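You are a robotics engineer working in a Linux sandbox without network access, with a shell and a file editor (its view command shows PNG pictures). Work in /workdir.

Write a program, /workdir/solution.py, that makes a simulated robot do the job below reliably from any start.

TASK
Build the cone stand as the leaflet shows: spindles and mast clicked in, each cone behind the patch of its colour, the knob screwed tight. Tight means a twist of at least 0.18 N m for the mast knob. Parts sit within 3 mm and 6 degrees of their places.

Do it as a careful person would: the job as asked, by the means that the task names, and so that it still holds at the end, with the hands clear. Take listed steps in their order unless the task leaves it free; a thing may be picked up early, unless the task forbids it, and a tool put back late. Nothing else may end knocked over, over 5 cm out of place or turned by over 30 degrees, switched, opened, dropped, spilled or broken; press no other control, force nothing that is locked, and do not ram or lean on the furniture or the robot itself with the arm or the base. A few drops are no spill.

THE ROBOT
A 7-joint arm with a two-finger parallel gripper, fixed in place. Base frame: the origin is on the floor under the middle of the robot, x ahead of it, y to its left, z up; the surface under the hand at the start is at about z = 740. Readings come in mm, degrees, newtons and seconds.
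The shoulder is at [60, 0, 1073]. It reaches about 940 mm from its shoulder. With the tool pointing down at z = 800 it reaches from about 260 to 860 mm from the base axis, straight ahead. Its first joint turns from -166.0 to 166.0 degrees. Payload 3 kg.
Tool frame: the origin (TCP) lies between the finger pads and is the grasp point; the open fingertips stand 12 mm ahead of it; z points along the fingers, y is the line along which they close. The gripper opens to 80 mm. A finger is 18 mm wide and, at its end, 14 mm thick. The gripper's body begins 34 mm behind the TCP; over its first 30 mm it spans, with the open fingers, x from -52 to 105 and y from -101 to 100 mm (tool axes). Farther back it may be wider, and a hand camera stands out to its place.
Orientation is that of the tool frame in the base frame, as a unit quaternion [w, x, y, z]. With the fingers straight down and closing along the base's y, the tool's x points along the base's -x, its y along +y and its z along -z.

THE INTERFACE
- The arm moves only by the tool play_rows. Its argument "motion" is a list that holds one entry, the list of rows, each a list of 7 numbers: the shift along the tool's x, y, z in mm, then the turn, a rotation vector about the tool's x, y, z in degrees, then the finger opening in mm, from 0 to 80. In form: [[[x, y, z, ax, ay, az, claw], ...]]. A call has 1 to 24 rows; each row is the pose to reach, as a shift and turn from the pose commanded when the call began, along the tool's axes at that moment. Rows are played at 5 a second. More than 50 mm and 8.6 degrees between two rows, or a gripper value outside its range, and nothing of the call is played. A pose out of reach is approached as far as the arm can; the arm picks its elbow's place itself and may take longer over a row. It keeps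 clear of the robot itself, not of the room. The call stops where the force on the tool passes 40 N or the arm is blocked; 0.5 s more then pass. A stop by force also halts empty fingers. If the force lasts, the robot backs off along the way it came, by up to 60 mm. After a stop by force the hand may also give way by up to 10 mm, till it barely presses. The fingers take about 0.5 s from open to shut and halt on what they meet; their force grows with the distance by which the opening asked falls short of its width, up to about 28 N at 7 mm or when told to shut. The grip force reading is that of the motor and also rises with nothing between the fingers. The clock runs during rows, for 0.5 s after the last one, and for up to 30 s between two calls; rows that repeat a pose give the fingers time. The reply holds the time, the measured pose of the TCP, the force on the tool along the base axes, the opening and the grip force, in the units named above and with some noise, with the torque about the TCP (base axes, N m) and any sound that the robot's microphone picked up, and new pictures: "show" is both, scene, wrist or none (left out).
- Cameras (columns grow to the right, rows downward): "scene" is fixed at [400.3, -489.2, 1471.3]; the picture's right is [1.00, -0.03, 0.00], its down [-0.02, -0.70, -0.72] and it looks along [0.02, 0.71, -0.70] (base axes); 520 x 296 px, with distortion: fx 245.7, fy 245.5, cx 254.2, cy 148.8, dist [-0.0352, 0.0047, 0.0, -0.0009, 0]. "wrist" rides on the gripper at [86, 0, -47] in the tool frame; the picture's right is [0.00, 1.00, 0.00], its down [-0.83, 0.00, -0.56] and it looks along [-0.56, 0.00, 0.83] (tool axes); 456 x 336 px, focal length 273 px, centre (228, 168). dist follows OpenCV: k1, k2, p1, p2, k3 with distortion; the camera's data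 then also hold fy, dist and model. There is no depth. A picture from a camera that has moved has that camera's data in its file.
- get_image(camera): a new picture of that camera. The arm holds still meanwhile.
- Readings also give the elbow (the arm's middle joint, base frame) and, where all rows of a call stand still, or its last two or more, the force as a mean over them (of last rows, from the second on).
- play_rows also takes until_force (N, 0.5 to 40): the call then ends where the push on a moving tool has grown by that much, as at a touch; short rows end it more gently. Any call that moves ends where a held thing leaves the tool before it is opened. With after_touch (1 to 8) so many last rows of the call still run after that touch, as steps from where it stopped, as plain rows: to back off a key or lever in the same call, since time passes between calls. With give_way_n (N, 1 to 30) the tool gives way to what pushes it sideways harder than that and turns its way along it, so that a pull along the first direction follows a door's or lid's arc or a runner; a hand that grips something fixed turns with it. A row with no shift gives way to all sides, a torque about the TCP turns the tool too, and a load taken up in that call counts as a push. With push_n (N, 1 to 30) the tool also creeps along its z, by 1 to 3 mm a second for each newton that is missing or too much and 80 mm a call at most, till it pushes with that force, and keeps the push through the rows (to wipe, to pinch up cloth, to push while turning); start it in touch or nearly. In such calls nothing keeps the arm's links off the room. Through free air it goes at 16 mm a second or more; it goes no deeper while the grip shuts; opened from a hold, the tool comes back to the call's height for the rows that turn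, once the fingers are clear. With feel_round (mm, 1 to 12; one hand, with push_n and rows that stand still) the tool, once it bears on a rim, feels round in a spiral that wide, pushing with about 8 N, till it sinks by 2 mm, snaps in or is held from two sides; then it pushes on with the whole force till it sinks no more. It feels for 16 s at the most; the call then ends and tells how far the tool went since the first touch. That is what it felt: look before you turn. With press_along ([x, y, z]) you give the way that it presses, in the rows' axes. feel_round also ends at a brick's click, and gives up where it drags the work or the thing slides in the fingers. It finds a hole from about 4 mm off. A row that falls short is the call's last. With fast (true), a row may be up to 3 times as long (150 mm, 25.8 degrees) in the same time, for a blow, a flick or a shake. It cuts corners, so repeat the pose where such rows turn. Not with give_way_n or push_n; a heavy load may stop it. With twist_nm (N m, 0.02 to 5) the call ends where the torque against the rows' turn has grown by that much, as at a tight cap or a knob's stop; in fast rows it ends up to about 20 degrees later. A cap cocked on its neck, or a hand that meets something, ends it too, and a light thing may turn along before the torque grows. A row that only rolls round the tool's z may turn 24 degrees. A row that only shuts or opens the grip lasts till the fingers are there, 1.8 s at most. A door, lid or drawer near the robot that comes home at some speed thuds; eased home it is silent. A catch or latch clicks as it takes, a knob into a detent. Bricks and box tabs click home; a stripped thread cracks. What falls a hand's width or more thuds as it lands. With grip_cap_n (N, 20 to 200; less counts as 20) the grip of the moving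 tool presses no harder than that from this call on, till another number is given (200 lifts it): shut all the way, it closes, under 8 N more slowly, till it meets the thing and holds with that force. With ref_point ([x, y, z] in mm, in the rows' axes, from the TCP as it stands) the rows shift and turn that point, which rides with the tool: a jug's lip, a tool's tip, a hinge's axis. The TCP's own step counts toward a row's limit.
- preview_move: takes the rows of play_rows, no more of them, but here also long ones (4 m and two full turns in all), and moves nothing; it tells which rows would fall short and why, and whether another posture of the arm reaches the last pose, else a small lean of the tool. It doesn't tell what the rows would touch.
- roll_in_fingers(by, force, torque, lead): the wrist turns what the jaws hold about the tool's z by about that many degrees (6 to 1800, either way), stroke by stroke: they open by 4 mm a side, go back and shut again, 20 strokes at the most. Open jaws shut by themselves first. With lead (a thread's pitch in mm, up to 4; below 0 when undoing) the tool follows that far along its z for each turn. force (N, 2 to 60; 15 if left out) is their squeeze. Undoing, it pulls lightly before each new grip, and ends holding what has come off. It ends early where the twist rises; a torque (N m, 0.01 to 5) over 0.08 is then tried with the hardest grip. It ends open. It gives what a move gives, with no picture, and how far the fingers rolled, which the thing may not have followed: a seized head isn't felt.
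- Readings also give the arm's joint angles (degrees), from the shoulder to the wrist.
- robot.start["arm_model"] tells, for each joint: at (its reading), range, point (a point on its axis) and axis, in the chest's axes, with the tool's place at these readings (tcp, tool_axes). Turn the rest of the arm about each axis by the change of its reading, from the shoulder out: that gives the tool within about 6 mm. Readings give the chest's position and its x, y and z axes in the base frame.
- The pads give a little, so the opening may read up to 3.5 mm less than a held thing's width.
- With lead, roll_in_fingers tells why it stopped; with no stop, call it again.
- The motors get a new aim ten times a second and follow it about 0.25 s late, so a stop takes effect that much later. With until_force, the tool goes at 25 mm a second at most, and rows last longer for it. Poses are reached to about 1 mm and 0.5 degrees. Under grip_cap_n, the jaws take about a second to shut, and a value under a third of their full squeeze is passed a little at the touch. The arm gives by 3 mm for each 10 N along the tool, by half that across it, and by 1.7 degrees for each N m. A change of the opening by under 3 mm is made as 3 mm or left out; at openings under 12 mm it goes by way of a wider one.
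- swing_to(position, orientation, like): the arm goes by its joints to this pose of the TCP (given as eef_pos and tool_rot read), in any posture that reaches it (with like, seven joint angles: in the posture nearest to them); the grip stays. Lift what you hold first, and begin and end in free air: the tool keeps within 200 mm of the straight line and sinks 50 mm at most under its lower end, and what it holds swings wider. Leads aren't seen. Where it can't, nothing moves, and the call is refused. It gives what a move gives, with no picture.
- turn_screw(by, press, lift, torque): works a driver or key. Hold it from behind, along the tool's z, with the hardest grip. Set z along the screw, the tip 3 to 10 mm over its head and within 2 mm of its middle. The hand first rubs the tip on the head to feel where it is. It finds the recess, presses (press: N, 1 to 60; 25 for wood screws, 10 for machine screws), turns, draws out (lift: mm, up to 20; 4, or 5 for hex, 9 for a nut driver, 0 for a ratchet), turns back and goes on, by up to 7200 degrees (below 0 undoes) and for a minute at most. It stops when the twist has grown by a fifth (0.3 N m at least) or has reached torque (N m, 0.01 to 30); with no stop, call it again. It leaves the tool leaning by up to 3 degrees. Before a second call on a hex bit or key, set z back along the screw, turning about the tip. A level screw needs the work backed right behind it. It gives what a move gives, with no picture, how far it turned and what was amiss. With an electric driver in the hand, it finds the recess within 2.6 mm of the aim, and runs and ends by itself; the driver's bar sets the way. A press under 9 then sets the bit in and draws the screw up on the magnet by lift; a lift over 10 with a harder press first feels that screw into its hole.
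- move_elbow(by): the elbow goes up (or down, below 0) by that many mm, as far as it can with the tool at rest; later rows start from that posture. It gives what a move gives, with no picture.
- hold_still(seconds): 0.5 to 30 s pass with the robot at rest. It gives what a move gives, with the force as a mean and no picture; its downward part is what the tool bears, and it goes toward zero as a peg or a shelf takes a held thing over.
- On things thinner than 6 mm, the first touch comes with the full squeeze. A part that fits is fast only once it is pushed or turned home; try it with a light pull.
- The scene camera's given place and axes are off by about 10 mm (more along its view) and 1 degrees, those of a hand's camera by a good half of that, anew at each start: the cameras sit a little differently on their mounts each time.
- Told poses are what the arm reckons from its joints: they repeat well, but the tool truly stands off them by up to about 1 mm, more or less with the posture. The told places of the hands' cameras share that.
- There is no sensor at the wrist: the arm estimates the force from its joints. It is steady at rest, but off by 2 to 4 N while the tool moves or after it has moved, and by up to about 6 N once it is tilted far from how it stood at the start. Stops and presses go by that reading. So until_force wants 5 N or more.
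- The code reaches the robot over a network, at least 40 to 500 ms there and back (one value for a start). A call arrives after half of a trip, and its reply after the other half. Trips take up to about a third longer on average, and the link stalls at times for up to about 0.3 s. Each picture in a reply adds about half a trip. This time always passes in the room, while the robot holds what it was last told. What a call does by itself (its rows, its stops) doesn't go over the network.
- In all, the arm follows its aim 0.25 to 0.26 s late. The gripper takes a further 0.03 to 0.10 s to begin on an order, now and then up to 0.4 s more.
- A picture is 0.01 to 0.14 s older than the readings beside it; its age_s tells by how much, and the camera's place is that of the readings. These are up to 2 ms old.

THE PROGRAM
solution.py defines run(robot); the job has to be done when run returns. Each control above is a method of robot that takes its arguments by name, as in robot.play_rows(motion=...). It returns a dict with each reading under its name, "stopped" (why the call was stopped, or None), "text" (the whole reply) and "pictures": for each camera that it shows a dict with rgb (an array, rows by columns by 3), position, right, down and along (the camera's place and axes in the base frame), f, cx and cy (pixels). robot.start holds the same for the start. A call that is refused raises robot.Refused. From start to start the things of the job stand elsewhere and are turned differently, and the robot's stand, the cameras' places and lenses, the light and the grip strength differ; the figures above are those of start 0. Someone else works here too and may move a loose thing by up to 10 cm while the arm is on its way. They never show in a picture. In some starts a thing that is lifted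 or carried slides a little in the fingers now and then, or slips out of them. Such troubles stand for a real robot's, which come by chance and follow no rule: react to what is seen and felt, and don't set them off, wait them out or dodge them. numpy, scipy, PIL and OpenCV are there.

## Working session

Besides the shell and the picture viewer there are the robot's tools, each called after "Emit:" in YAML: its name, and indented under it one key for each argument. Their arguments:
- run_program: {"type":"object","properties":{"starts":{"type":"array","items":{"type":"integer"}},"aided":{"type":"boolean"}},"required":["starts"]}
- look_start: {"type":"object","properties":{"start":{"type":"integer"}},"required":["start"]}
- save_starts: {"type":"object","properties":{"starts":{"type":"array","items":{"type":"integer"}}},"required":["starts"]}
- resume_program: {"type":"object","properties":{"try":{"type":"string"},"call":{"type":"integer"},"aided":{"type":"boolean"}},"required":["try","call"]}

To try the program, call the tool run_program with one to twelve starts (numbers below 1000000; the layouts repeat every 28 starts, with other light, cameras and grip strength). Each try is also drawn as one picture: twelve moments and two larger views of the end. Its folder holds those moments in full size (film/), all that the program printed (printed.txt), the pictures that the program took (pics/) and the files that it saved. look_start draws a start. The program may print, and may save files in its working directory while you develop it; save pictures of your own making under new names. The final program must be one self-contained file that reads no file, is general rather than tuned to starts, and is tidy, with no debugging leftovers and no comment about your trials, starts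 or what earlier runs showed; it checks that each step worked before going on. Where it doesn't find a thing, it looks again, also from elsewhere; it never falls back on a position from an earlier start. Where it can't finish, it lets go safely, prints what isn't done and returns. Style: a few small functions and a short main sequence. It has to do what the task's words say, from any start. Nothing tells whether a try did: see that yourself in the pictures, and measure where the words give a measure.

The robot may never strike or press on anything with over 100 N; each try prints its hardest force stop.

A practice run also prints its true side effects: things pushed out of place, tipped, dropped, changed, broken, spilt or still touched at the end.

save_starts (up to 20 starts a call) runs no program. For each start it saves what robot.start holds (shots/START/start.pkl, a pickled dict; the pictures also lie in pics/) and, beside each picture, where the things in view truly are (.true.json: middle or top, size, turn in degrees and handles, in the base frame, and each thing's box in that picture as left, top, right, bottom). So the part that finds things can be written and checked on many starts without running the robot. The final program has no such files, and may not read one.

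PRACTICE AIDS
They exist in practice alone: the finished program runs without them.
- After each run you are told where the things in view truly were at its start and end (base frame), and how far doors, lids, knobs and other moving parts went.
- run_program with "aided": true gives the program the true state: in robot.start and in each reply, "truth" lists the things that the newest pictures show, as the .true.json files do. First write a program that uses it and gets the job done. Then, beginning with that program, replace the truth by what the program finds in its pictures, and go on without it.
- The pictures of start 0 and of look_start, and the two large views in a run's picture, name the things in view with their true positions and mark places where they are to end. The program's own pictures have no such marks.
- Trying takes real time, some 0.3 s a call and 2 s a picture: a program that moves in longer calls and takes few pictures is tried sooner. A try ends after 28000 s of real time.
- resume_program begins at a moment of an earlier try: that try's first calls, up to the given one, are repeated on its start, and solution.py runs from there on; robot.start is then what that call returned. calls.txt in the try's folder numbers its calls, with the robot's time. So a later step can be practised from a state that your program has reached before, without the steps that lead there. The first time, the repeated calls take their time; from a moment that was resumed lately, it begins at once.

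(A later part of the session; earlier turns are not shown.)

```bash
cd /workdir; cat src/h_skills.py
```

```text
# ---------------------------------------------------------------- handling

def pick(arm, scene, grasp):
    """Takes a part, after a last look at it, and lifts it."""
    part, kind = grasp.part, grasp.part.kind
    pose = squared(grasp.start, grasp.hold, grasp.twist) @ grasp.hold
    part.pose, arm.opening = grasp.start, opening_for(part, pose)
    travel(arm, scene, pose @ frame(-RISE * UP))
    views = [arm.look()]
    if (kind is DISH or kind is MAST and tilt_of(part.pose) > 20) and scene.lies_reversed(part, views):
        raise Trouble(f'the {kind.name} lies the other way round')
    if not scene.confirm(part, views):
        raise Lost(part)
    shift = to_local(grasp.start, part.middle) - to_local(part.pose, part.middle)
    if kind is SPINDLE and is_fallen_rod(part):  # one view tells no more than that it is there
        part.pose, shift = grasp.start, shift * (0, 1, 0)
    if length(shift) > 5:
        raise Trouble(f'the {kind.name} has shifted')
    square = squared(part.pose, grasp.hold, grasp.twist)
    pose, strip = bite(Room(scene, part), kind, square, grasp.hold, arm.opening)
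    arm.go(pose @ frame(-RISE * UP))
    if not arm.feel(pose):
        arm.settle(pose)
        if strip < THIN:
            arm.play([raised(pose, -TIP - .5)] * 3)
    elif apart(arm.pose, pose) > 4:
        raise Lost(part)
    arm.open(0)
    least, most = kind.width - min(5, kind.width / 3), girth(kind, grasp.hold) + min(5, kind.width / 3)
    if arm.gap < least or arm.gap > most and not grasp.twist:
        scene.refuted.append(part)
        raise Lost(part)
    scene.take_up(part)
    arm.held, arm.origin, arm.in_hand = part, part.pose, np.linalg.inv(grasp.hold)
    arm.in_hand[:3, 3] += row(arm.pose, square @ grasp.hold)[:3] * (1, 0, 1)
    if arm.feel(raised(arm.pose, RISE), 20):
        raise Trouble(f'the {kind.name} does not come free')
    if tilt_of(arm.origin) > 20:
        arm.look()


def carrying_to(arm, pose, height=0):
    """The pose of the tool that has the held part so high above a pose."""
    return raised(pose, height) @ np.linalg.inv(arm.in_hand)


def let_go(arm):
    arm.held = None
    arm.open(max(arm.gap, arm.opening) + PLAY)
    arm.rise(RISE)


def set_down(arm, scene, pose, drop=0):
    """Puts the held part on a free place."""
    part = arm.held
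    travel(arm, scene, carrying_to(arm, pose, RISE))
    arm.look()
    if apart(arm.pose, carrying_to(arm, pose, RISE)) < 25:
        arm.go(carrying_to(arm, pose, RISE))
    arm.feel(raised(arm.pose, (drop or -2) - RISE), 6)
    part.pose = pose
    scene.loose.append(part)
    scene.shunned.append(arm.pose)
    let_go(arm)


def push_aside(arm, scene, start, end):
    """Slides a part along the ground with the shut fingers, behind it or pressed on top of it."""
    arm.open(0)
    travel(arm, scene, raised(start, RISE))
    if arm.feel(start) and apart(arm.pose, start) < 12:
        arm.play([raised(arm.pose, -2.5)] * 2)
    if apart(arm.pose, start) < 12:
        arm.feel(end @ np.linalg.inv(start) @ arm.pose, 12)
    arm.rise(RISE)


def draw_base_in(arm, scene):
    """Slides the base a little nearer, by its square boss, if its farthest hole is hard to reach."""
    far = max(to_world(scene.base.pose, [(x, 0, 0) for x in SLOTS]), key=radius_of)
    inwards, points, others = -spin(bearing(far))[:3, 0], scene.base.points(), scene.boards + scene.things(scene.base)
    shifts = [shift for shift in (15, 24, 33, 42) if shift < radius_of(far) - 835
              and all(thing.distance(points + shift * inwards).min() > 8 for thing in others)]
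    if not shifts:
        return
    holds = [scene.base.pose @ hand_pose(UP * BASE.grip, yaw, tilt) for yaw in (0, 180) for tilt in range(-30, 31, 10)]
    pose, arm.opening = min(holds, key=lambda pose: strain(pose, RISE)), BASE.width + PLAY
    travel(arm, scene, raised(pose, RISE))
    if scene.confirm(scene.base, [arm.look()]) and not arm.feel(pose):
        arm.open(0)
        arm.feel(frame(shifts[-1] * inwards) @ arm.pose, 15)
        scene.base.pose = frame(arm.pose[:3, 3] * (1, 1, 0) - pose[:3, 3] * (1, 1, 0)) @ scene.base.pose
    let_go(arm)
    follow_base(arm, scene)


# ---------------------------------------------------------------- mounting

PECK = 1.4  # the step between the places at which a part is tried, round where its hole was seen
PECKS = sorted(((x, y) for x in range(-2, 3) for y in range(-2, 3) if x * x + y * y <= 4),
               key=lambda step: (length(step), abs(step[0])))


def hover(arm, scene, grasp, on_base):
    """Brings the held part over its place, with part and base freshly measured; returns the grasp as it then is."""
    kind = arm.held.kind
    for _ in range(5):
        seat = scene.base.pose @ on_base
        end = min(variants(kind, seat), key=lambda end: apart(end, grasp.end))
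        if apart(carrying_to(arm, end), grasp.end @ grasp.hold) > 8:
            grasp = placing(Room(scene), grasp._replace(hold=np.linalg.inv(arm.in_hand)), variants(kind, seat), True)
            if grasp.cost == np.inf:
                raise Trouble(f'the {kind.name} cannot be brought to its place as it is held')
            end = grasp.end
        travel(arm, scene, carrying_to(arm, end, kind.entry + HOVER))
        view = arm.look()
        if scene.in_sight(scene.base, [view]) and not scene.confirm(scene.base, [view]):
            follow_base(arm, scene)
            continue
        end = scene.base.pose @ on_base @ np.linalg.inv(seat) @ end
        if apart(arm.pose, carrying_to(arm, end, kind.entry + HOVER)) < 8:
            return grasp._replace(end=end)
    raise Trouble(f'the {kind.name} does not stay put in the hand')


def lower(arm, seat, drop):
    """Lowers the held part straight towards its seat, till it is there or bears on something."""
    above = carrying_to(arm, seat, arm.held.kind.entry + 5)
    if not arm.feel(above):
        arm.settle(above, arm.in_hand[:3, 3])
        arm.feel(carrying_to(arm, seat, drop or -1))


def insert(arm, scene, seat, drop):
    """Tells whether the held part went in. If it bears, a rod is pushed and another part feels round for its pin."""
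    part, kind = arm.held, arm.held.kind
    mouth = kind.entry - 4 if kind.stand else max(kind.slack + 4, kind.entry / 2)

    def inside():
        return arm.clicked or (part.pose - seat)[2, 3] < mouth

    arm.go(carrying_to(arm, seat, kind.entry + HOVER))
    lower(arm, seat, drop)
    for force in (16, 28) if tilt_of(arm.origin) < 20 else (12,):
        if kind.stand and not inside():
            arm.push(force)
    if not kind.stand and not inside() and Room(scene).body_clearance(carrying_to(arm, seat)) > 0:
        arm.push(8, feel_round=3)  # this goes right down to the seat, so the hand needs room there
    for step in PECKS:
        if not inside():
            arm.play([raised(arm.pose, 6)] * 2)
            lower(arm, frame(PECK * spin(heading(arm.pose[:3, 1]))[:3, :2] @ step) @ seat, drop)
    return inside()


def screw_tight(arm):
    """Turns the knob till the twist reaches the torque; tells whether it did."""
    arm.held = None
    for _ in range(5):
        arm.take(arm.robot.roll_in_fingers(by=1080, force=15, torque=TIGHT, lead=1))
        if arm.stopped:
            break
    return 'torque' in str(arm.stopped)


def fit_in(arm, scene, grasp, on_base):
    """Puts the held part in its place, makes it fast and lets go; tells whether it is fast."""
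    kind, arm.clicked = arm.held.kind, False
    for attempt in range(3):
        if attempt == 2:
            follow_base(arm, scene)
        grasp = hover(arm, scene, grasp, on_base)
        if insert(arm, scene, grasp.end, grasp.drop):
            break
        if arm.feel(raised(arm.pose, HOVER), 10):
            break
    else:
        raise Trouble(f'the {kind.name} does not go in')
    for force in (16, 25):
        if kind.stand and not arm.clicked and (arm.held.pose - grasp.end)[2, 3] > -4:
            arm.push(force)
    return screw_tight(arm) if kind is KNOB else arm.clicked or not kind.stand


def press_top(arm, scene, part):
    """Presses a standing part down with the shut fingers; tells whether it clicked."""
    top = to_world(part.pose, UP * part.kind.solids[-1].high)
    poses = [hand_pose(top, bearing(top) + yaw, tilt) @ frame(-FINGERTIP * UP)
             for yaw, tilt in [(yaw, 0) for yaw in range(-60, 181, 30)] + [(0, tilt) for tilt in range(5, 46, 5)]]
    room = Room(scene, part)
    pose = min(poses, key=lambda pose: strain(pose, HOVER) + room.crowding(pose, 0))
    arm.open(0)
    travel(arm, scene, raised(pose, HOVER))
    if arm.feel(raised(pose, -7)):
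        for force in (20, 30, 30):
            if not arm.clicked:
                arm.push(force)
        if not arm.clicked:
            arm.feel(raised(arm.pose, -12), 30)
    arm.rise(RISE)
    return arm.clicked


def screw_again(arm, scene, knob):
    """Takes hold of the knob on its stud and tightens it; tells whether it got tight."""
    poses = [pose @ hand_pose(UP * KNOB.grip, 0) for pose in variants(KNOB, knob.pose)]
    pose, arm.opening = min(poses, key=lambda pose: strain(pose, RISE)), KNOB.width + PLAY
    travel(arm, scene, raised(pose, RISE))
    tight = not arm.feel(raised(pose, 2)) and screw_tight(arm)
    let_go(arm)
    return tight and is_seated(arm, scene, knob)


def is_seated(arm, scene, part):
    """Whether a look, or else a look from all sides, shows a mounted part at its place on the base."""
    if scene.shows_seated(part, [arm.look()]):
        return True
    views = look_round(arm, scene, part.middle, 1010)
    if not scene.confirm(scene.base, views):
        follow_base(arm, scene)
        views = look_round(arm, scene, part.middle, 1010)
    return scene.shows_seated(part, views)


def is_home(arm, scene, part, fast):
    """Whether a part that has been let go shows at its place, and is fast or can be made so."""
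    make_fast = screw_again if part.kind is KNOB else press_top
    for _ in range(3):
        with suppress(Trouble):
            return is_seated(arm, scene, part) and (fast or make_fast(arm, scene, part))
    return False


def mount(arm, scene, grasp):
    """Takes a part, puts it in its place on the base, makes it fast and checks it."""
    part, on_base = grasp.part, np.linalg.inv(scene.base.pose) @ grasp.end
    pick(arm, scene, grasp)
    try:
        fast = fit_in(arm, scene, grasp, on_base)
    except Lost:
        if length((part.pose - scene.base.pose @ on_base)[:2, 3]) > 15:
            raise
        fast = part.kind is not KNOB and (arm.clicked or not part.kind.stand)
    scene.mounted.append((part, on_base))
    with suppress(Trouble):
        let_go(arm)
    if not is_home(arm, scene, part, fast):
        raise Lost(part)
```

```bash
cd /workdir; cat src/g_look.py; cat src/f_plan.py
```

```text
# ---------------------------------------------------------------- looking round

def travel(arm, scene, target):
    """Goes across to a pose and down; what it carries, it lifts only where and as far as things are in the way."""
    room, gap = Room(scene), max(arm.opening, arm.gap)

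    def clear(pose):
        return (min(room.hand_clearance(pose, gap), room.below(pose, fingers(gap))) > 12
                and (not arm.held or room.clearance(pose @ arm.in_hand, arm.held.solids) > HOVER - 3))

    def level(pose, height):
        return within_reach(raised(pose, height - pose[2, 3]))

    arm.tend_posture()
    stations, height = [arm.pose, *way(arm.pose, target, 12)], arm.pose[2, 3]
    for here, ahead in zip(stations, stations[1:]):
        needed = height if arm.held else max(height, target[2, 3])
        while needed < 1180 and not (clear(level(here, needed)) and clear(level(ahead, needed))):
            needed += 20
        if needed > height:
            arm.go(level(here, height))
            arm.go(level(here, needed))
            height = needed
    arm.go(level(target, height))
    arm.go(target)


def look_from(arm, scene, poses):
    """Pictures from the poses, each raised as far as the things under it need."""
    views, room = [], Room(scene)
    for pose in poses:
        while room.hand_clearance(within_reach(pose), 80) < 20:
            pose = raised(pose, 15)
        travel(arm, scene, within_reach(pose))
        views.append(arm.look())
    return views


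def sweep(arm, scene, shift=0):
    """Pictures of the whole table round the base, from an outer and an inner arc."""
    azimuths = bearing(scene.base.middle) + shift + np.arange(-50, 51, 20)
    return look_from(arm, scene, [*(from_polar(745, azimuth, 1050, 180, 0, -27) for azimuth in azimuths),
                                  *(from_polar(475, azimuth, 1065, 0, 0, 12) for azimuth in azimuths[::-1])])


def look_round(arm, scene, place, height, rolls=(-60, 20, 100, 180)):
    """Pictures of a place from all sides."""
    radius = np.clip(radius_of(place), 380, 740)
    return look_from(arm, scene, [from_polar(radius, bearing(place), height, roll) for roll in rolls])


def seek_base(arm, scene):
    """Swings the camera over the table, from where the hand is, till the base shows."""
    start, views = bearing(arm.pose[:3, 3]), []
    for turn in (0, 25, 50, -25, -50, 75, 100, -75, 12, 37, -12, -37):
        azimuth = np.clip(start - np.copysign(1, start) * turn, -140, 140)
        views += look_from(arm, scene, [from_polar(665, azimuth, 1090, 180, 0, -27)])
        if scene.find_base(views[-2:], arm.pose[:3, 3], 400, MOUNT_DOUBT):
            return
    raise Trouble('the base is not in sight')


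def survey(arm, scene):
    """Finds the base, sets the camera right by it and finds all else; returns the cone for each slot."""
    seek_base(arm, scene)
    views = sweep(arm, scene) + look_round(arm, scene, scene.base.middle, 1025)
    if not scene.find_base(views, scene.base.middle, 220, MOUNT_DOUBT):
        raise Trouble('the base cannot be measured')
    close = look_round(arm, scene, scene.base.middle, 925, (180, 100, 20, -60))
    fit(scene.base, views + close, [], BASE_DOUBT, (3, 2, 2), mount=MOUNT_DOUBT)
    scene.table = scene.base.pose[2, 3]
    cones = scene.learn_colours(views + close)
    scene.find_boards(views, 650)
    scene.missing = [*cones.values(), MAST, *[HOLDER] * 4, *[SPINDLE] * 4, *[DISH] * 4, BAR, KNOB]
    scene.find_missing(views, scene.base.middle, 650)
    scene.find_leaflet(views, 750)
    if scene.missing:
        take_stock(arm, scene, scene.base.middle)
    return cones


def take_stock(arm, scene, place):
    """Looks again at the things round a place, and farther afield for what is missing."""
    views = look_round(arm, scene, place, 1010)
    for thing in [thing for thing in scene.loose if length((thing.middle - place)[:2]) < 200]:
        if scene.in_sight(thing, views) and not scene.confirm(thing, views, .55):
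            scene.forget(thing)
    if scene.in_sight(scene.base, views) and not scene.confirm(scene.base, views):
        follow_base(arm, scene)
    search(arm, scene, views, place, NEARBY)
    for shift in (10, -5):
        if scene.missing:
            views += sweep(arm, scene, shift)
            search(arm, scene, views, scene.base.middle, 650)


def search(arm, scene, views, centre, radius):
    """Finds missing parts in the views; one that seems to have fallen gets a closer look from all sides."""
    for _ in range(3):
        fallen = [part for part in scene.find_missing(views, centre, radius)
                  if tilt_of(part.pose) > 5 or part.kind.stand and not part.in_stand]
        for part in fallen:
            views += look_round(arm, scene, part.middle, part.points()[:, 2].max() + 160)
            if scene.examine(part, views[-4:]) < .55 or not scene.may_lie(part, 4):
                scene.forget(part)
                scene.refuted += [part] * 2
        if all(part in scene.loose for part in fallen):
            return


def follow_base(arm, scene):
    """Finds the base again, as it may have been moved."""
    views = look_round(arm, scene, scene.base.middle, 1080 if arm.held else 1010)
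    if not scene.confirm(scene.base, views) and not scene.find_base(views, scene.base.middle, 300):
        raise Trouble('the base is not in sight')


# ---------------------------------------------------------------- planning

RISE = 45   # how far the hand keeps back from a part, and lifts it to draw it out of its stand
PLAY = 12   # how much wider than a part the fingers open
HOVER = 20  # how far above its entry a part is looked at
TIP = 1.5   # how far the fingertips stay above the ground
THIN = 6    # with a shorter strip of a part between the pads, the fingertips go right down to the ground

# start, end: the part's poses; hold: the tool in the part's frame; drop: how far above the end the part is let go;
# twist: how far the fingers turn the part about the vertical as they close
Grasp = namedtuple('Grasp', 'cost part start hold end drop twist', defaults=(np.inf, None, None, None, None, 0, 0))


def cheapest(grasps):
    return min(grasps, key=lambda grasp: grasp.cost, default=Grasp())


class Room:
    """The space that the things leave free."""

    def __init__(self, scene, without=None):
        self.scene, self.things = scene, scene.things(without)
        cloud = np.concatenate([np.zeros((0, 3)), *(thing.points() for thing in self.things)])
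        self.cloud = np.asfortranarray(cloud[cloud[:, 2] > scene.ground(cloud, 1) + 1])

    def beside(self, pose, solids):
        """How far solids at a pose stay from the things."""
        points = np.asfortranarray(to_world(pose, skin(solids)))
        near = ((self.cloud > points.min(0) - 30) & (self.cloud < points.max(0) + 30)).all(1)
        return distance(solids, to_local(pose, self.cloud[near])).min(initial=30)

    def depth(self, pose, solids):
        """How deep solids at a pose would be in the things."""
        points = to_world(pose, skin(solids))
        return max(0, *(-thing.distance(points).min() for thing in self.things))

    def below(self, pose, solids):
        """How far solids at a pose stay above the ground."""
        points = to_world(pose, skin(solids))
        points = points[points[:, 2] < points[:, 2].min() + PLATE.high]
        return (points[:, 2] - self.scene.ground(points, 3)).min()

    def clearance(self, pose, solids):
        return min(self.beside(pose, solids), self.below(pose, solids))

    def body_clearance(self, pose):
        """How far the gripper's body and the wrist stay from everything."""
        wrist = frame(wrist_of(pose), (bearing(pose[:3, 3]) + 90) * UP)
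        return min(self.clearance(pose, PALM), self.clearance(wrist, WRIST)) - 2

    def hand_clearance(self, pose, gap):
        """How far the hand and the wrist stay from everything, but for the fingertips from the ground."""
        return min(self.body_clearance(pose), self.beside(pose, fingers(gap)))

    def crowding(self, pose, gap):
        """What it costs to have the hand there; infinite if it would touch something."""
        clearance = self.hand_clearance(pose, gap)
        bad_luck = sum(apart(pose, other) < 70 for other in self.scene.shunned)
        return 3 * ramp(clearance, 12, 0) + 2 * bad_luck if clearance > 1.5 else np.inf


def strain(pose, rise):
    """What it costs the arm to take a pose and to rise from it; infinite if it cannot."""
    reach = max(stretch(pose), stretch(raised(pose, rise)))
    if reach > FULL_REACH:
        return np.inf
    radius, _, _, roll, sideways, inwards = polar(pose)
    if not -100 < roll < 190 or -inwards > min(47, radius / 13) or tilt_of(pose) < 80:
        return np.inf
    lean = (np.hypot(sideways, inwards) + abs(sideways) / 2 + max(inwards, 0) / 2) / 16
    return np.interp(reach, (680, REACH, FULL_REACH), (0, 3, 9)) + ((roll - 45) / 135) ** 2 + lean


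def variants(kind, pose):
    """A pose in those of its equal ways that leave its y, along which the fingers close, about level."""
    first = 0 if kind.repeat else heading(pose[2, :3])
    turned = [pose @ spin(first + turn) for turn in range(0, 360, kind.repeat or 15)]
    return [pose for pose in turned if abs(pose[2, 1]) < (.25 if kind.repeat else .1)]


def starts_of(part):
    """The equal ways in which a part lies; a fallen spindle has no top."""
    ways = [part.pose] + [end_for_end(SPINDLE, part.pose)] * (part.kind is SPINDLE and is_fallen_rod(part))
    return [pose for way in ways for pose in variants(part.kind, way)]


def squared(start, hold, twist):
    """How a part lies once fingers that close on it askew have turned it square."""
    spot = to_world(start, hold[:3, 3])
    return frame(spot, twist * UP) @ frame(-spot) @ start


def girth(kind, hold):
    """How far a part reaches to both sides between the fingers."""
    local = to_local(hold, skin(kind.solids))
    return 2 * abs(local[(abs(local[:, 0]) < 13) & (local[:, 2] < 13), 1]).max(initial=kind.width / 2)


def opening_for(part, pose):
    """How wide the fingers open to come down round a part."""
    return girth(part.kind, np.linalg.inv(part.pose) @ pose) + PLAY


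def bite(room, kind, start, hold, opening, deeper=0):
    """The tool's pose for a hold, with the fingertips off the ground, and the strip of the part between the pads."""
    pose, body = start @ hold, kind.solids[0]
    pose = raised(pose, max(0, TIP - room.below(pose, fingers(kind.width - 1, (opening - kind.width) / 2))))
    x = 0 if body.round else np.clip(hold[0, 3], 2 - body.a, body.a - 2)
    line = to_world(start, np.arange(body.low, body.high, .25)[:, None] * UP + (x, 0, 0))
    return pose, np.sum(distance(PAD, to_local(pose, line + UP * deeper)) < 0) / 4


def picking(room, part, start, hold, twist=0):
    """The grasp that takes a part with a hold, and its cost."""
    kind, square = part.kind, squared(start, hold, twist)
    opening = opening_for(part, square @ hold)
    pose, strip = bite(room, kind, square, hold, opening)
    if strip < THIN:
        _, strip = bite(room, kind, square, hold, opening, TIP)
    if strip < 3.5 or opening > 80 or distance(PALM, to_local(pose, part.points())).min() < 2:
        return Grasp()
    crowding = room.crowding(pose, opening)
    if twist and crowding < np.inf:
        crowding += 1.5 * room.depth(square, kind.solids)
    for back in (RISE / 2, RISE) if crowding < np.inf else ():
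        crowding = max(crowding, room.crowding(pose @ frame(-back * UP), opening))
    lever = length((pose[:3, 3] - to_world(square, UP * kind.solids[0].high / 2))[:2])
    weakness = 4 * ramp(strip, 10, 3) + 20 * abs(start[2, 1]) + lever / 20 + abs(twist) / 10
    return Grasp(strain(pose, RISE) + crowding + weakness, part, start, np.linalg.inv(square) @ pose, twist=twist)


def placing(room, taking, ends, mounting, limit=np.inf):
    """The cheapest way to go on from the taking of a part to one of the ends."""
    best, kind, width = Grasp(limit), taking.part.kind, girth(taking.part.kind, taking.hold)
    entry, slack, price = (kind.entry, kind.slack, 1 / 12) if mounting else (0, 42, 1 / 3)
    for end in sorted(ends, key=lambda end: strain(raised(end @ taking.hold, slack), 0)):
        for drop in range(0, slack + 1, 3):
            pose = raised(end @ taking.hold, drop)
            cost = taking.cost + strain(pose, max(0, entry + HOVER - drop)) + drop * price
            if cost < best.cost and room.below(pose, fingers(width, PLAY / 2)) > -.5:
                cost += room.crowding(pose, width + PLAY)
                best = cheapest([best, taking._replace(cost=cost, end=end, drop=drop)])
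            elif cost == np.inf and drop == 0 and strain(raised(pose, slack), 0) == np.inf:
                break
    return best if best.cost < limit else Grasp()


def grip_spots(part, mounting):
    """Where a part may be held: a fallen cone anywhere along it, a long part too if it is only to be put elsewhere."""
    kind = part.kind
    if kind.name == CONE.name and tilt_of(part.pose) > 20:
        return [(0, 0, z) for z in (kind.grip, 60, 40, 24)]
    if mounting or not kind.long:
        return [(0, 0, kind.grip)]
    if kind is BAR:
        return [(x, 0, kind.grip) for x in (-100, -50, 0, 50, 100)]
    return [(0, 0, z) for z in np.linspace(8, kind.grip, 5)]


def least_lean(poses, hold):
    """How far the tool has to lean from pointing down, to have a hold on a part at one of its equal poses."""
    return 180 - max((tilt_of(pose @ hold) for pose in poses[:4]), default=0)


def plan(scene, part, end, mounting=True, limit=np.inf):
    """The cheapest way to take a part and bring it to a pose; its cost is infinite if there is none under the limit."""
    room, kind, best = Room(scene, part), part.kind, Grasp(limit)
    starts, ends = starts_of(part), variants(kind, end)
    if mounting and kind is SPINDLE and is_fallen_rod(part) and abs(tilt_of(part.pose) - 90) > 2:
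        return Grasp()  # propped up, it cannot be measured well enough for its hole
    tilts = (0,) if mounting and kind is KNOB else range(-180, 180, 5)
    holds = [hand_pose(spot, 0, tilt) for tilt in tilts for spot in grip_spots(part, mounting)]
    leans = [(least_lean(starts, hold), least_lean(ends, hold)) for hold in holds]
    for (first, second), hold in sorted(zip(leans, holds), key=lambda entry: sum(entry[0])):
        if first > 65 or second > 100 or (first + second) / 16 > best.cost:
            continue
        taking = Grasp(best.cost - second / 16)
        efforts = [strain(start @ hold, RISE) for start in starts]
        for k in np.argsort(efforts, kind='stable'):
            if efforts[k] < taking.cost:
                taking = cheapest([taking, picking(room, part, starts[k], hold)])
        if taking.part:
            best = cheapest([best, placing(room, taking, ends, mounting, best.cost)])
    return best if best.cost < limit else Grasp()


def spare_places(scene, part, tilt):
    """Free level places where a part could lie at a tilt, the handier ones first."""
    room, kind, options = Room(scene, None if part.in_stand else part), part.kind, []
    rest, lies = resting(kind, tilt, 0), heading(part.pose[:3, 2 if tilt_of(part.pose) > 45 else 0])
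    for spot in scene.spots():
        space = length((room.cloud - spot)[:, :2]).min()
        effort = abs(radius_of(spot) - 600) + .4 * length(spot - part.middle) - 4 * min(space, 110)
        for turn in range(-180, 180, 30) if tilt or kind.repeat else (0,):
            options.append((effort + .3 * abs(turn), frame(spot, (0, 0, lies + turn)) @ rest))
    for _, pose in sorted(options, key=lambda option: option[0]):
        points = to_world(pose, skin(kind.solids))
        if np.ptp([scene.ground(points, margin) for margin in (-8, 20)]) == 0 and room.beside(pose, kind.solids) >= 20:
            yield pose


def any_taking(room, part, limit=np.inf):
    """The cheapest way to get hold of a part at all, if need be with the fingers askew to it."""
    best, kind = Grasp(limit), part.kind
    twists = (0, -20, 20, -40, 40, -55, 55) + (() if kind.long else (-70, 70, 90))
    for twist, start, tilt in product(twists, starts_of(part), range(-180, 180, 5)):
        for hold in (hand_pose(spot, 0, tilt) for spot in grip_spots(part, False)):
            pose = squared(start, hold, twist) @ hold
            if tilt_of(pose) > 115 and abs(twist) / 10 + strain(pose, RISE) < best.cost:
                best = cheapest([best, picking(room, part, start, hold, twist)])
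    return best if best.cost < limit else Grasp()


def plan_detour(scene, part, seat):
    """A way to put a part down where it can be taken to its seat; failing that, nearer to upright or just elsewhere."""
    room, kind, best, home = Room(scene, part), part.kind, Grasp(), part.pose
    taking = any_taking(room, part)
    if not taking.part or taking.cost > 20 and plan_push(scene, part, taking.cost):
        return best
    for tilt in kind.lays:
        last_resort = 50 + tilt / 3 if tilt < tilt_of(home) - 20 else 100
        for pose in islice(spare_places(scene, part, tilt), 30):
            part.pose = pose
            onward = min(plan(scene, part, seat, limit=best.cost - taking.cost).cost, last_resort)
            part.pose, onward = home, onward + length((pose - home)[:3, 3]) / 80
            there = placing(room, taking, variants(kind, pose), False, best.cost - onward)
            there = cheapest([there, plan(scene, part, pose, False, min(there.cost, best.cost - onward))])
            best = cheapest([best, there._replace(cost=there.cost + onward)])
    return best


def landings(room, part, direction):
    """Poses of the shut fingers just behind a part, from which they can push it one way, with their costs."""
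    points, across = part.points(), np.cross(UP, direction)
    for share, yaw, tilt in product((0, -.2, .2, -.35, .35), range(0, 360, 30), range(-45, 46, 15)):
        over = hand_pose(points.mean(0) + share * np.ptp(points @ across) * across, heading(direction) + yaw, tilt)
        over = raised(over, TIP - room.below(over, fingers(0)))
        behind = (frame(-back * direction) @ over for back in range(12, 400, 3))
        pose = next(pose for pose in behind if distance(fingers(0) + PALM, to_local(pose, points)).min() > 3)
        pose = raised(pose, max(0, TIP - room.below(pose, fingers(0))))
        if distance(fingers(0), to_local(frame(12 * direction) @ pose, points)).min() < -1.5:
            yield 5 * abs(share) + pushing(room, pose) + room.crowding(raised(pose, RISE / 2), 0), pose


def perches(room, part):
    """Poses of the shut fingers on top of a fallen rod, from which they can drag it, with their costs."""
    points = part.points()
    for spot, yaw, tilt in product(grip_spots(part, False), range(0, 360, 30), range(-30, 31, 10)):
        over = hand_pose(to_world(part.pose, spot), yaw, tilt) @ frame(-FINGERTIP * UP)
        above = (raised(over, height) for height in range(200))
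        pose = next(pose for pose in above if distance(fingers(0) + PALM, to_local(pose, points)).min() > 0)
        if distance(PALM, to_local(pose, points)).min() > 5:
            yield 4 + pushing(room, pose) + room.crowding(raised(pose, RISE / 2), 0), raised(pose, -4)


def pushing(room, pose):
    """What it costs to have the shut fingers at a pose near the ground."""
    return strain(pose, RISE) + room.crowding(pose, 0) if room.below(pose, fingers(0)) > TIP / 2 else np.inf


def nudges(room, part):
    """The ways in which a part may be pushed or dragged, each with the poses that the fingers may start from."""
    along = heading(part.pose[:3, 2 if tilt_of(part.pose) > 30 and part.kind is not BAR else 0])
    for turn in range(0, 360, 90 if part.kind.long else 45):
        direction = spin(along + turn)[:3, 0]
        yield direction, list(landings(room, part, direction))
    tops = list(perches(room, part)) if is_fallen_rod(part) else []
    for turn in (0, 20, -20, 180, 160, -160):
        yield spin(along + turn)[:3, 0], tops


def plan_push(scene, part, limit=np.inf):
    """The first and last pose of the shut fingers that slide a part to where it can be taken, or None."""
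    room, points, least, best = Room(scene, part), part.points(), limit, None
    leeway = room.depth(part.pose, part.solids) + 2
    for direction, starts in nudges(room, part):
        starts = sorted(starts, key=lambda entry: entry[0])
        for shift in np.arange(15, 331, 15)[:, None] * direction:
            slide, rise = frame(shift + 4 * direction), (scene.ground(points + shift) - points[:, 2]).max()
            starts = [(cost, pose) for cost, pose in starts if cost < least and pushing(room, slide @ pose) < np.inf]
            moved = Thing(part.kind, frame(shift + rise * UP) @ part.pose)
            if not starts or rise > 4 or room.depth(moved.pose, moved.solids) > leeway:
                break
            cost, start = starts[0][0] + length(shift) / 50, starts[0][1]
            cost += any_taking(room, moved, least - cost).cost
            if cost < least:
                least, best = cost, (start, slide @ start)
    return best
```

```bash
cd /workdir; cat src/d_scene.py; ./evq.sh 032_start162 | head -80
```

```text
# ---------------------------------------------------------------- the scene

BASE_DOUBT = (10, 10, 5, 0, 0, 5)
MOUNT_DOUBT = (6, 6, 6, 1, 1, 1)
WORK_RADIUS = 980
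NEARBY = 300


def colours_at(views, spots):
    """The colours of spots in all views that show them, each with its brightest channel at one."""
    colours = np.concatenate([sample(view.image, view.project(spots)[None])[0][view.shows(spots)] for view in views])
    if not len(colours):
        return np.ones((1, 3), np.float32)
    colours = colours[colours.max(1) <= max(250, np.percentile(colours.max(1), 20))]
    return colours / (colours.max(1, keepdims=True) + 1e-3)


def overlap(one, other):
    """Whether two things take up the same place."""
    sunk = (other.distance(one.points()) < -2).mean()
    return sunk > .1 or min(other.distance(one.middle), one.distance(other.middle)) < 3


def is_fallen_rod(thing):
    return bool(thing.kind.stand and tilt_of(thing.pose) > 20)


def turned_about_middle(thing, turn):
    return frame(thing.middle, turn) @ frame(-thing.middle) @ thing.pose


Find = namedtuple('Find', 'quality vote thing')


def ranked(finds):
    return sorted(finds, key=lambda find: -find.quality - find.vote / 2)


class Scene:
    """What is known to be on the table."""

    def __init__(self):
        self.camera = Camera()
        self.base, self.table = None, TABLE
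        self.boards, self.fixed, self.loose = [], [], []
        self.mounted = []  # pairs of a part and its pose on the base
        self.missing = []  # the kind of each part that has yet to be found
        self.refuted = []  # parts that seemed to be there, but that the fingers did not get
        self.shunned = []  # poses of the tool at which something went wrong

    def things(self, without=None):
        """Everything that stands higher than the boards."""
        for part, seat in self.mounted:
            part.pose = self.base.pose @ seat
        everything = [self.base, *self.fixed, *self.loose, *(part for part, _ in self.mounted)]
        return [thing for thing in everything if thing is not None and thing is not without]

    def ground(self, points, margin=0):
        """The height of the table, the board or the base's plate under points."""
        heights = np.full(points.shape[:-1], self.table)
        for slab in (*self.boards, self.base) if self.base else ():
            s, local = slab.solids[0], abs(to_local(slab.pose, points))
            heights[(local[..., 0] < s.a + margin) & (local[..., 1] < s.b + margin)] = self.table + s.high
        return heights

    def spots(self):
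        """Places on a grid that lie between the things, and so are sure to be on the table or a board."""
        points = np.concatenate([thing.points() for thing in self.boards + self.things()])
        feet = cv2.convexHull(points[points[:, 2] < self.table + 2, :2].astype(np.float32))
        grid = np.array([(x, y, 0.) for x in range(-990, 991, 30) for y in range(-990, 991, 30)
                         if cv2.pointPolygonTest(feet, (x, y), True) > 30])
        grid[:, 2] = self.ground(grid)
        return grid[grid[:, 2] < self.table + PLATE.high]

    def find_base(self, views, centre, radius, mount=(0,) * 6):
        """Finds the plate by its outline, and by its patches which way round it stands."""
        plate, error = replace(BASE, solids=(PLATE,), marks=(), repeat=180), self.camera.error
        patches = [(patch.x, patch.y, patch.high) for patch in PATCHES]
        for _, pose in Tally(views, 'white', centre, radius).guesses(PLATE, [frame(self.table * UP)], 3):
            base = Thing(plate, pose)
            fit(base, views, self.things(self.base), BASE_DOUBT, (20, 14, 10, 7, 5), mount=mount)
            ways = base.pose, base.pose @ spin(180)
            base = Thing(BASE, min(ways, key=lambda way: colours_at(views, to_world(way, patches)).min(1).mean()))
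            if fit(base, views, self.things(self.base), BASE_DOUBT, (5, 3, 2, 2), mount=mount) > .4:
                self.base = base
                return True
            self.camera.error = error
        return False

    def learn_colours(self, views):
        """Takes white from the base; returns the kind of cone that belongs behind each patch."""
        def colour(spots):
            return np.median(colours_at(views, to_world(self.base.pose, spots)), axis=0)

        self.camera.white = colour([(x, y, 14) for x in range(-130, 131, 20) for y in (-22, 25, 38)])
        cones = {}
        for patch in PATCHES:
            paint = colour([(patch.x + x, patch.y, 14) for x in (-9, 0, 9)]) / self.camera.white
            hue, saturation, _ = cv2.cvtColor(paint[None, None], cv2.COLOR_RGB2HSV)[0, 0]
            cones[patch.x] = replace(CONE, colour=(hue + 3, 12, .3) if saturation > .15 else 'white')
        return cones

    def find_boards(self, views, radius):
        tally = Tally(views, 'board', self.base.middle, radius)
        green = (tally.level(self.table + BOARD_HEIGHT) > .4).astype(np.uint8)
        green = cv2.morphologyEx(green, cv2.MORPH_OPEN, np.ones((4, 4)))
        for contour in cv2.findContours(green, cv2.RETR_EXTERNAL, cv2.CHAIN_APPROX_NONE)[0]:
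            middle, size, yaw = cv2.minAreaRect(contour)
            place = np.r_[tally.corner + CELL * np.array(middle), self.table]
            if cv2.contourArea(contour) * CELL ** 2 > 15000 and radius_of(place) < WORK_RADIUS:
                kind = Kind('board', 'board', (box(0, BOARD_HEIGHT, *(CELL * np.array(size))),))
                self.boards.append(Thing(kind, frame(place, (0, 0, yaw))))

    def find_leaflet(self, views, radius):
        """Finds the leaflet, a white sheet that leans back, by its lower part, so that the hand can keep off it."""
        tally, heights, best = Tally(views, 'white', self.base.middle, radius), np.array([0, 25, 55]), .2
        levels = [cv2.resize(tally.level(self.table + z), None, fx=.5, fy=.5, interpolation=cv2.INTER_AREA)
                  for z in heights]
        cells = np.arange(-66, 67) * 2 * CELL
        grid = np.stack(np.meshgrid(cells, cells, heights), -1)
        places = tally.corner + 2 * CELL * (np.dstack(np.indices(levels[0].shape)[::-1]) + .25)
        near = np.min([length(places - thing.middle[:2]) for thing in self.things()], axis=0) < 330
        near &= length(places - SHOULDER[:2]) > 600
        for yaw in bearing(self.base.middle) + np.arange(-60, 91, 1.5):
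            lean = spin(yaw) @ frame(turn=(0, 30, 0))
            behind, across, _ = np.moveaxis(to_local(lean, grid), -1, 0)
            beyond = abs(across) - LEAFLET.solids[0].b
            sheet = (abs(behind - 6) < 6) & (beyond < 0)
            around = (abs(behind - 6) < 6) & (abs(beyond - 15) < 15)
            around |= (abs(behind + 8) < 8) & (beyond < 0) & (heights == 0)
            kernel = (sheet / sheet.sum() - around / around.sum()).astype(np.float32)
            score = sum(cv2.filter2D(level, -1, kernel[..., k]) for k, level in enumerate(levels))[near]
            leaflet = Thing(LEAFLET, frame((*places[near][score.argmax()], self.table)) @ lean)
            if score.max() > best and all(leaflet.distance(thing.points()).min() > 0
                                          for thing in (self.base, *self.loose)):
                best, self.fixed = score.max(), [leaflet]

    def adjust(self, thing, views, doubt, spans):
        """Fits a thing to the views in the way that suits it; returns how well they then show it."""
        if thing.kind is SPINDLE and is_fallen_rod(thing):
            return trace(thing, views, self.things(thing), doubt)
        return fit(thing, views, self.things(thing), doubt, spans)

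    def measure(self, thing, views):
        """Fits a loose thing; if it fits as well when laid on the ground in one of its ways, it is laid so."""
        lean = 0 if thing.in_stand else 5
        quality = self.adjust(thing, views, (3, 3, 3, lean, lean, 10), (3, 2, 2))
        free, tilt, axis = thing.pose, tilt_of(thing.pose), np.cross(UP, thing.pose[:3, 2])
        rest = min(thing.kind.rests, key=lambda rest: abs(rest - tilt))
        thing.pose = turned_about_middle(thing, axis / (length(axis) + 1e-9) * (rest - tilt))
        levels = self.table, self.table + BOARD_HEIGHT, self.ground(thing.points()).max()
        sink = min((thing.points()[:, 2].min() - level for level in levels), key=abs)
        if is_fallen_rod(thing):
            sink = thing.points()[:, 2].min() - self.ground(thing.middle)
        if abs(rest - tilt) < 6 and abs(sink) < (8 if is_fallen_rod(thing) else 4):
            thing.pose, propped = raised(thing.pose, -sink), self.may_lie(Thing(thing.kind, free), 4)
            laid = self.adjust(thing, views, (3, 3, .3, 0, 0, 5), (3, 2))
            if laid > quality - (.05 if propped else .25) and self.may_lie(thing, 4):
                return laid
        thing.pose = free
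        return quality

    def alternatives(self, thing, guess, views):
        """The poses from which to measure a roughly fitted thing, as the fit may have missed the way that it lies."""
        poses = [thing.pose]
        if thing.kind is DISH and tilt_of(guess) < 20 and np.ptp(self.ground(thing.points())) > 0:
            middle = np.r_[thing.middle[:2], self.ground(thing.points()).max() + 4]
            return poses + [frame(middle, 15 * spin(yaw)[:3, 0]) @ frame(-4.4 * UP) for yaw in range(0, 360, 45)]
        if thing.kind is MAST and is_fallen_rod(thing):
            ways = product((thing.pose, end_for_end(MAST, thing.pose)), (-12, 0, 12), (0, 30, 60))
            return [raised(way, -4) @ frame(slide * UP, turn * UP) for way, slide, turn in ways]
        if thing.kind is MAST:
            return [thing.pose @ spin(turn) for turn in (0, 30, 60)]
        if is_fallen_rod(thing):
            return poses + [guess]
        if tilt_of(thing.pose) > 20:
            fit(thing, views, self.things(thing), (12, 12, 5, 8, 8, 10), (thing.kind.width // 2, 10, 7, 5))
            return poses + [thing.pose]
        return poses

    def examine(self, thing, views):
        """Measures a thing from a rough guess; returns how well the views then show it."""
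        guess, results = thing.pose, []
        if not is_fallen_rod(thing):
            fit(thing, views, self.things(thing), (8, 8, 4, 0, 0, 15), (10, 7, 5))
        elif trace(thing, views, self.things(thing), (8, 8, 5, 7, 7, 7)) < .3:
            return 0
        for thing.pose in self.alternatives(thing, guess, views):
            if thing.kind is MAST and not thing.in_stand:
                fit(thing, views, self.things(thing), (8, 8, 4, 4, 4, 4), (10, 7, 5))
            results.append((self.measure(thing, views), thing.pose))
        quality, thing.pose = max(results, key=lambda result: result[0])
        if thing.kind is MAST and is_fallen_rod(thing) and quality > .5 and self.lies_reversed(thing, views):
            return self.measure(thing, views)
        return quality

    def in_sight(self, thing, views):
        """Whether the views should show enough of a thing to tell if it is there."""
        views = [view for view in views if view.share(thing) > GLIMPSE]
        return sum(len(outline(thing, view, self.things(thing))[0]) for view in views) > 60

    def confirm(self, thing, views, least=.45):
        """Corrects a thing's pose from new views; tells whether they show it there."""
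        before = thing.pose
        at_rest = min(abs(tilt_of(before) - rest) for rest in thing.kind.rests) < .5
        doubt = (2, 2, .3, 0, 0, 1) if thing is self.base else (3, 3, .3, 0, 0, 3) if at_rest else (3, 3, 1, 2, 2, 3)
        if self.adjust(thing, views, doubt, (8, 5, 3, 2)) > least:
            return True
        thing.pose = before
        return False

    def lies_reversed(self, part, views):
        """Turns a part end for end if the views show it better so; a mast is told by its stud."""
        others, seen = self.things(part), []
        for pose in (part.pose, end_for_end(part.kind, part.pose)):
            thing = Thing(part.kind, pose)
            quality = fit(thing, views, others, (3, 3, 1, 1, 1, 2), (8, 5, 3, 2))
            if part.kind is MAST:
                quality += fit(Thing(STUD, thing.pose), views, others, (1, 1, 1, 0, 0, 0), (3, 2, 2))
            seen.append((quality, thing.pose))
        (as_thought, _), (turned, pose) = seen
        if turned < max(as_thought + .03, 1.25 if part.kind is MAST else .5):
            return False
        part.pose = pose
        return True

    def standing_guesses(self, kind, views, centre, radius):
        """Where a part may wait upright in a wooden stand, which is easier to make out than the part."""
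        for stand in self.fixed:
            if stand.kind.solids == kind.stand:
                yield .5, Thing(kind, stand.pose)
        for vote, pose in Tally(views, WOOD, centre, radius).guesses(kind.stand[0], [frame((self.table + 7) * UP)], 34):
            thing = Thing(kind, pose, in_stand=True)
            if self.ground(thing.middle) > self.table and self.has_room(thing):
                yield vote, thing

    def guesses(self, kind, tilts, views, centre, radius):
        """Where a loose part may lie at one of the tilts, with the votes for it."""
        grounds = (7,) if not kind.stand else (0, 7, 14) if len(tilts) == 1 else (2, 12)
        lies = [resting(kind, tilt, self.table + ground) for tilt in tilts for ground in grounds]
        known = self.pieces(kind.colour) if kind.colour in (*STEELS, 'white') else ()
        for vote, pose in Tally(views, kind.colour, centre, radius, known).guesses(kind.solids[0], lies, 40):
            thing = Thing(kind, pose)
            if kind.stand and len(tilts) == 1:
                thing.pose = raised(pose, np.median(self.ground(thing.points())) - thing.points()[:, 2].min())
            seen = sum(view.share(thing) > .3 for view in views) > 1
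            if seen and radius_of(thing.middle) < WORK_RADIUS and self.has_room(thing) and self.may_lie(thing, 9):
                yield vote, thing
                if not kind.stand and 45 < tilts[0] < 180:
                    yield vote, Thing(kind, turned_about_middle(thing, 180 * UP))

    def pieces(self, colour):
        """What is known to be there and might pass for a thing of a colour, as convex pieces."""
        pieces = [to_world(thing.pose, np.r_[rim(s, s.low, 4)[0], rim(s, s.high, 4)[0]]) for thing in self.things()
                  for s in thing.solids + thing.kind.marks if s is not PLATE or colour == 'white']
        for slab in (self.base, *self.boards) if colour in STEELS else ():
            s = slab.solids[0]
            ends = np.array([corners(s._replace(a=s.a + grow, b=s.b + grow), z)
                             for grow in (-2, 2) for z in (s.low, s.high)])
            pieces += [to_world(slab.pose, np.r_[ends[:, k - 1], ends[:, k]]) for k in range(4)]
        return pieces

    def has_room(self, thing):
        """Whether nothing else is known to be where a thing is, but for an empty stand of its own."""
        others = [other for other in self.things() if thing.in_stand or other.kind.solids != thing.kind.stand]
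        return not any(distance(EASEL, to_local(other.pose, thing.middle)) < 0 if other.kind is LEAFLET
                       else overlap(thing, other) for other in others)

    def may_lie(self, thing, margin):
        """Whether a thing is not sunk into the ground, and a long one is borne on both sides of its middle."""
        points = thing.points()
        if not thing.kind.long or thing.kind.stand and tilt_of(thing.pose) < 10:
            return (points[:, 2] - self.ground(points, -12)).min() > -margin - 1
        gaps = [other.distance(points) for other in self.boards + self.things(thing)]
        gaps = np.min([points[:, 2] - self.ground(points, -3), *gaps], axis=0)
        along = to_local(thing.pose, points)[:, 2 if thing.kind.stand else 0]
        return all(abs(half.min()) < margin for half in (gaps[along < along.mean()], gaps[along > along.mean()]))

    def polish(self, thing, views):
        """Tries a thing at poses round the best so far, as the fit may have caught the wrong edges."""
        tries, dice = [(0, thing.pose)], np.random.default_rng(0)
        while len(tries) < (25 if thing.kind is SPINDLE else 80) and tries[0][0] < .72:
            thing.pose = tries[dice.integers(min(3, len(tries)))][1]
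            shift, turn, (slide, roll, _) = dice.uniform(.2, 1.3) * dice.normal(size=(3, 3))
            along = frame(slide * thing.kind.solids[0].high / 8 * UP, 30 * roll * UP)
            thing.pose = frame(5 * shift) @ turned_about_middle(thing, 9 * turn) @ along
            thing.pose = raised(thing.pose, (self.ground(thing.points()) - thing.points()[:, 2]).max())
            score = self.adjust(thing, views, (8, 8, 5, 6, 6, 6), (12, 8, 5, 3, 2)) - self.distrust(thing)
            tries = sorted([*tries, (score, thing.pose)], key=lambda entry: -entry[0])
        thing.pose = tries[0][1]
        return self.examine(thing, views) - self.distrust(thing)

    def candidates(self, kind, views, centre, radius):
        """Examines the likeliest guesses till there are enough good ones; returns all, the best first."""
        tried, count = [], self.missing.count(kind)
        ways = [[tilt] for tilt in kind.rests] + [kind.leans] * bool(kind.leans and radius <= NEARBY)
        searches = [islice(self.guesses(kind, tilts, views, centre, radius), 2 * count + 8) for tilts in ways]
        for guesses in [self.standing_guesses(kind, views, centre, radius)] * bool(kind.stand) + searches:
            for vote, thing in guesses if sum(entry.quality > .65 for entry in tried) < count else ():
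                tried.append(Find(self.examine(thing, views) - self.distrust(thing), vote, thing))
        if sum(entry.quality > .6 for entry in tried) < count:
            for _, vote, thing in ranked(tried)[:count + 3]:
                twin = Thing(kind, thing.pose, thing.in_stand)
                tried.append(Find(self.polish(twin, views), vote, twin))
        return ranked(tried)

    def distrust(self, thing):
        """How much less a find is worth because it cannot be there, has failed before, or is a rod standing free."""
        impossible = not (self.has_room(thing) and self.may_lie(thing, 4))
        balances = bool(thing.kind.stand) and not thing.in_stand and not is_fallen_rod(thing)
        return .35 * impossible + .1 * (balances + sum(overlap(thing, other) for other in self.refuted))

    def find(self, kind, views, centre, radius):
        """Takes up the missing parts of a kind that the views show."""
        for quality, _, thing in self.candidates(kind, views, centre, radius):
            if kind in self.missing and quality > .5 and self.has_room(thing) and self.may_lie(thing, 4):
                self.missing.remove(kind)
                self.loose.append(thing)

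    def find_missing(self, views, centre, radius):
        """Returns the missing parts that it has found in the views."""
        known = len(self.loose)
        for kind in dict.fromkeys(self.missing):
            self.find(kind, views, centre, radius)
        return self.loose[known:]

    def shows_seated(self, part, views):
        """Whether the views show a mounted part at its place."""
        others, seen = self.things(part), Thing(part.kind, part.pose)
        views = [view for view in views if view.share(part) > .4]
        quality = fit(seen, views, others, (1.5, 1.5, 3, 2, 2, 2), (4, 3, 2)) if views else 0
        return quality > .5 and length(seen.middle - part.middle) < 3

    def take_up(self, part):
        """Notes that a part has been taken; its stand stays behind."""
        self.loose.remove(part)
        if part.in_stand:
            self.fixed.append(Thing(replace(part.kind, solids=part.kind.stand), part.pose))
            part.in_stand = False

    def forget(self, part):
        self.loose = [thing for thing in self.loose if thing is not part]
        self.mounted = [pair for pair in self.mounted if pair[0] is not part]
        self.missing.append(part.kind)
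[113] FORCED DROP [592.1 566. 860.2]
[114] ## the spindle is not where it was.
[126] find spindle #34 ['[556.1 600.2 785.2] T0 true[-35.1 43.8 2.8] T0']
[138] close spindle #38 q0.75 [556.1 600.1 785.1] T0
[183] SPINDLE at[483.5 686.6 787.5] T0>90 c121.3 lean65/25 r807/125>572/75 d15 tw0
[211] SPINDLE at[593.2 212.2 743.9] T90>90 c102.4 lean0/0 r583/72>603/44 d0 tw0
[240] SPINDLE at[600. 210.9 744.6] T90>90 c102.6 lean0/0 r581/47>594/-16 d0 tw0
[267] SPINDLE at[600.3 240.2 743.5] T90>90 c102.2 lean0/0 r575/163>615/20 d0 tw0
[293] SPINDLE at[630.1 180. 744.2] T90>90 c102.9 lean0/0 r600/19>582/-44 d0 tw0
[319] SPINDLE at[601.3 209.1 744.1] T90>90 c101.0 lean0/0 r582/135>582/135 d0 tw0
[346] SPINDLE at[600.9 209.1 744.3] T90>90 c103.7 lean0/0 r581/-45>597/108 d0 tw0
[374] SPINDLE at[630.5 181.6 744.1] T90>90 c102.6 lean0/0 r603/-70>602/-70 d0 tw0
[401] SPINDLE at[629.8 180.9 743.4] T90>90 c104.2 lean0/0 r608/112>581/52 d0 tw0
[428] ## GAVE UP [('spindle', 118)]
```

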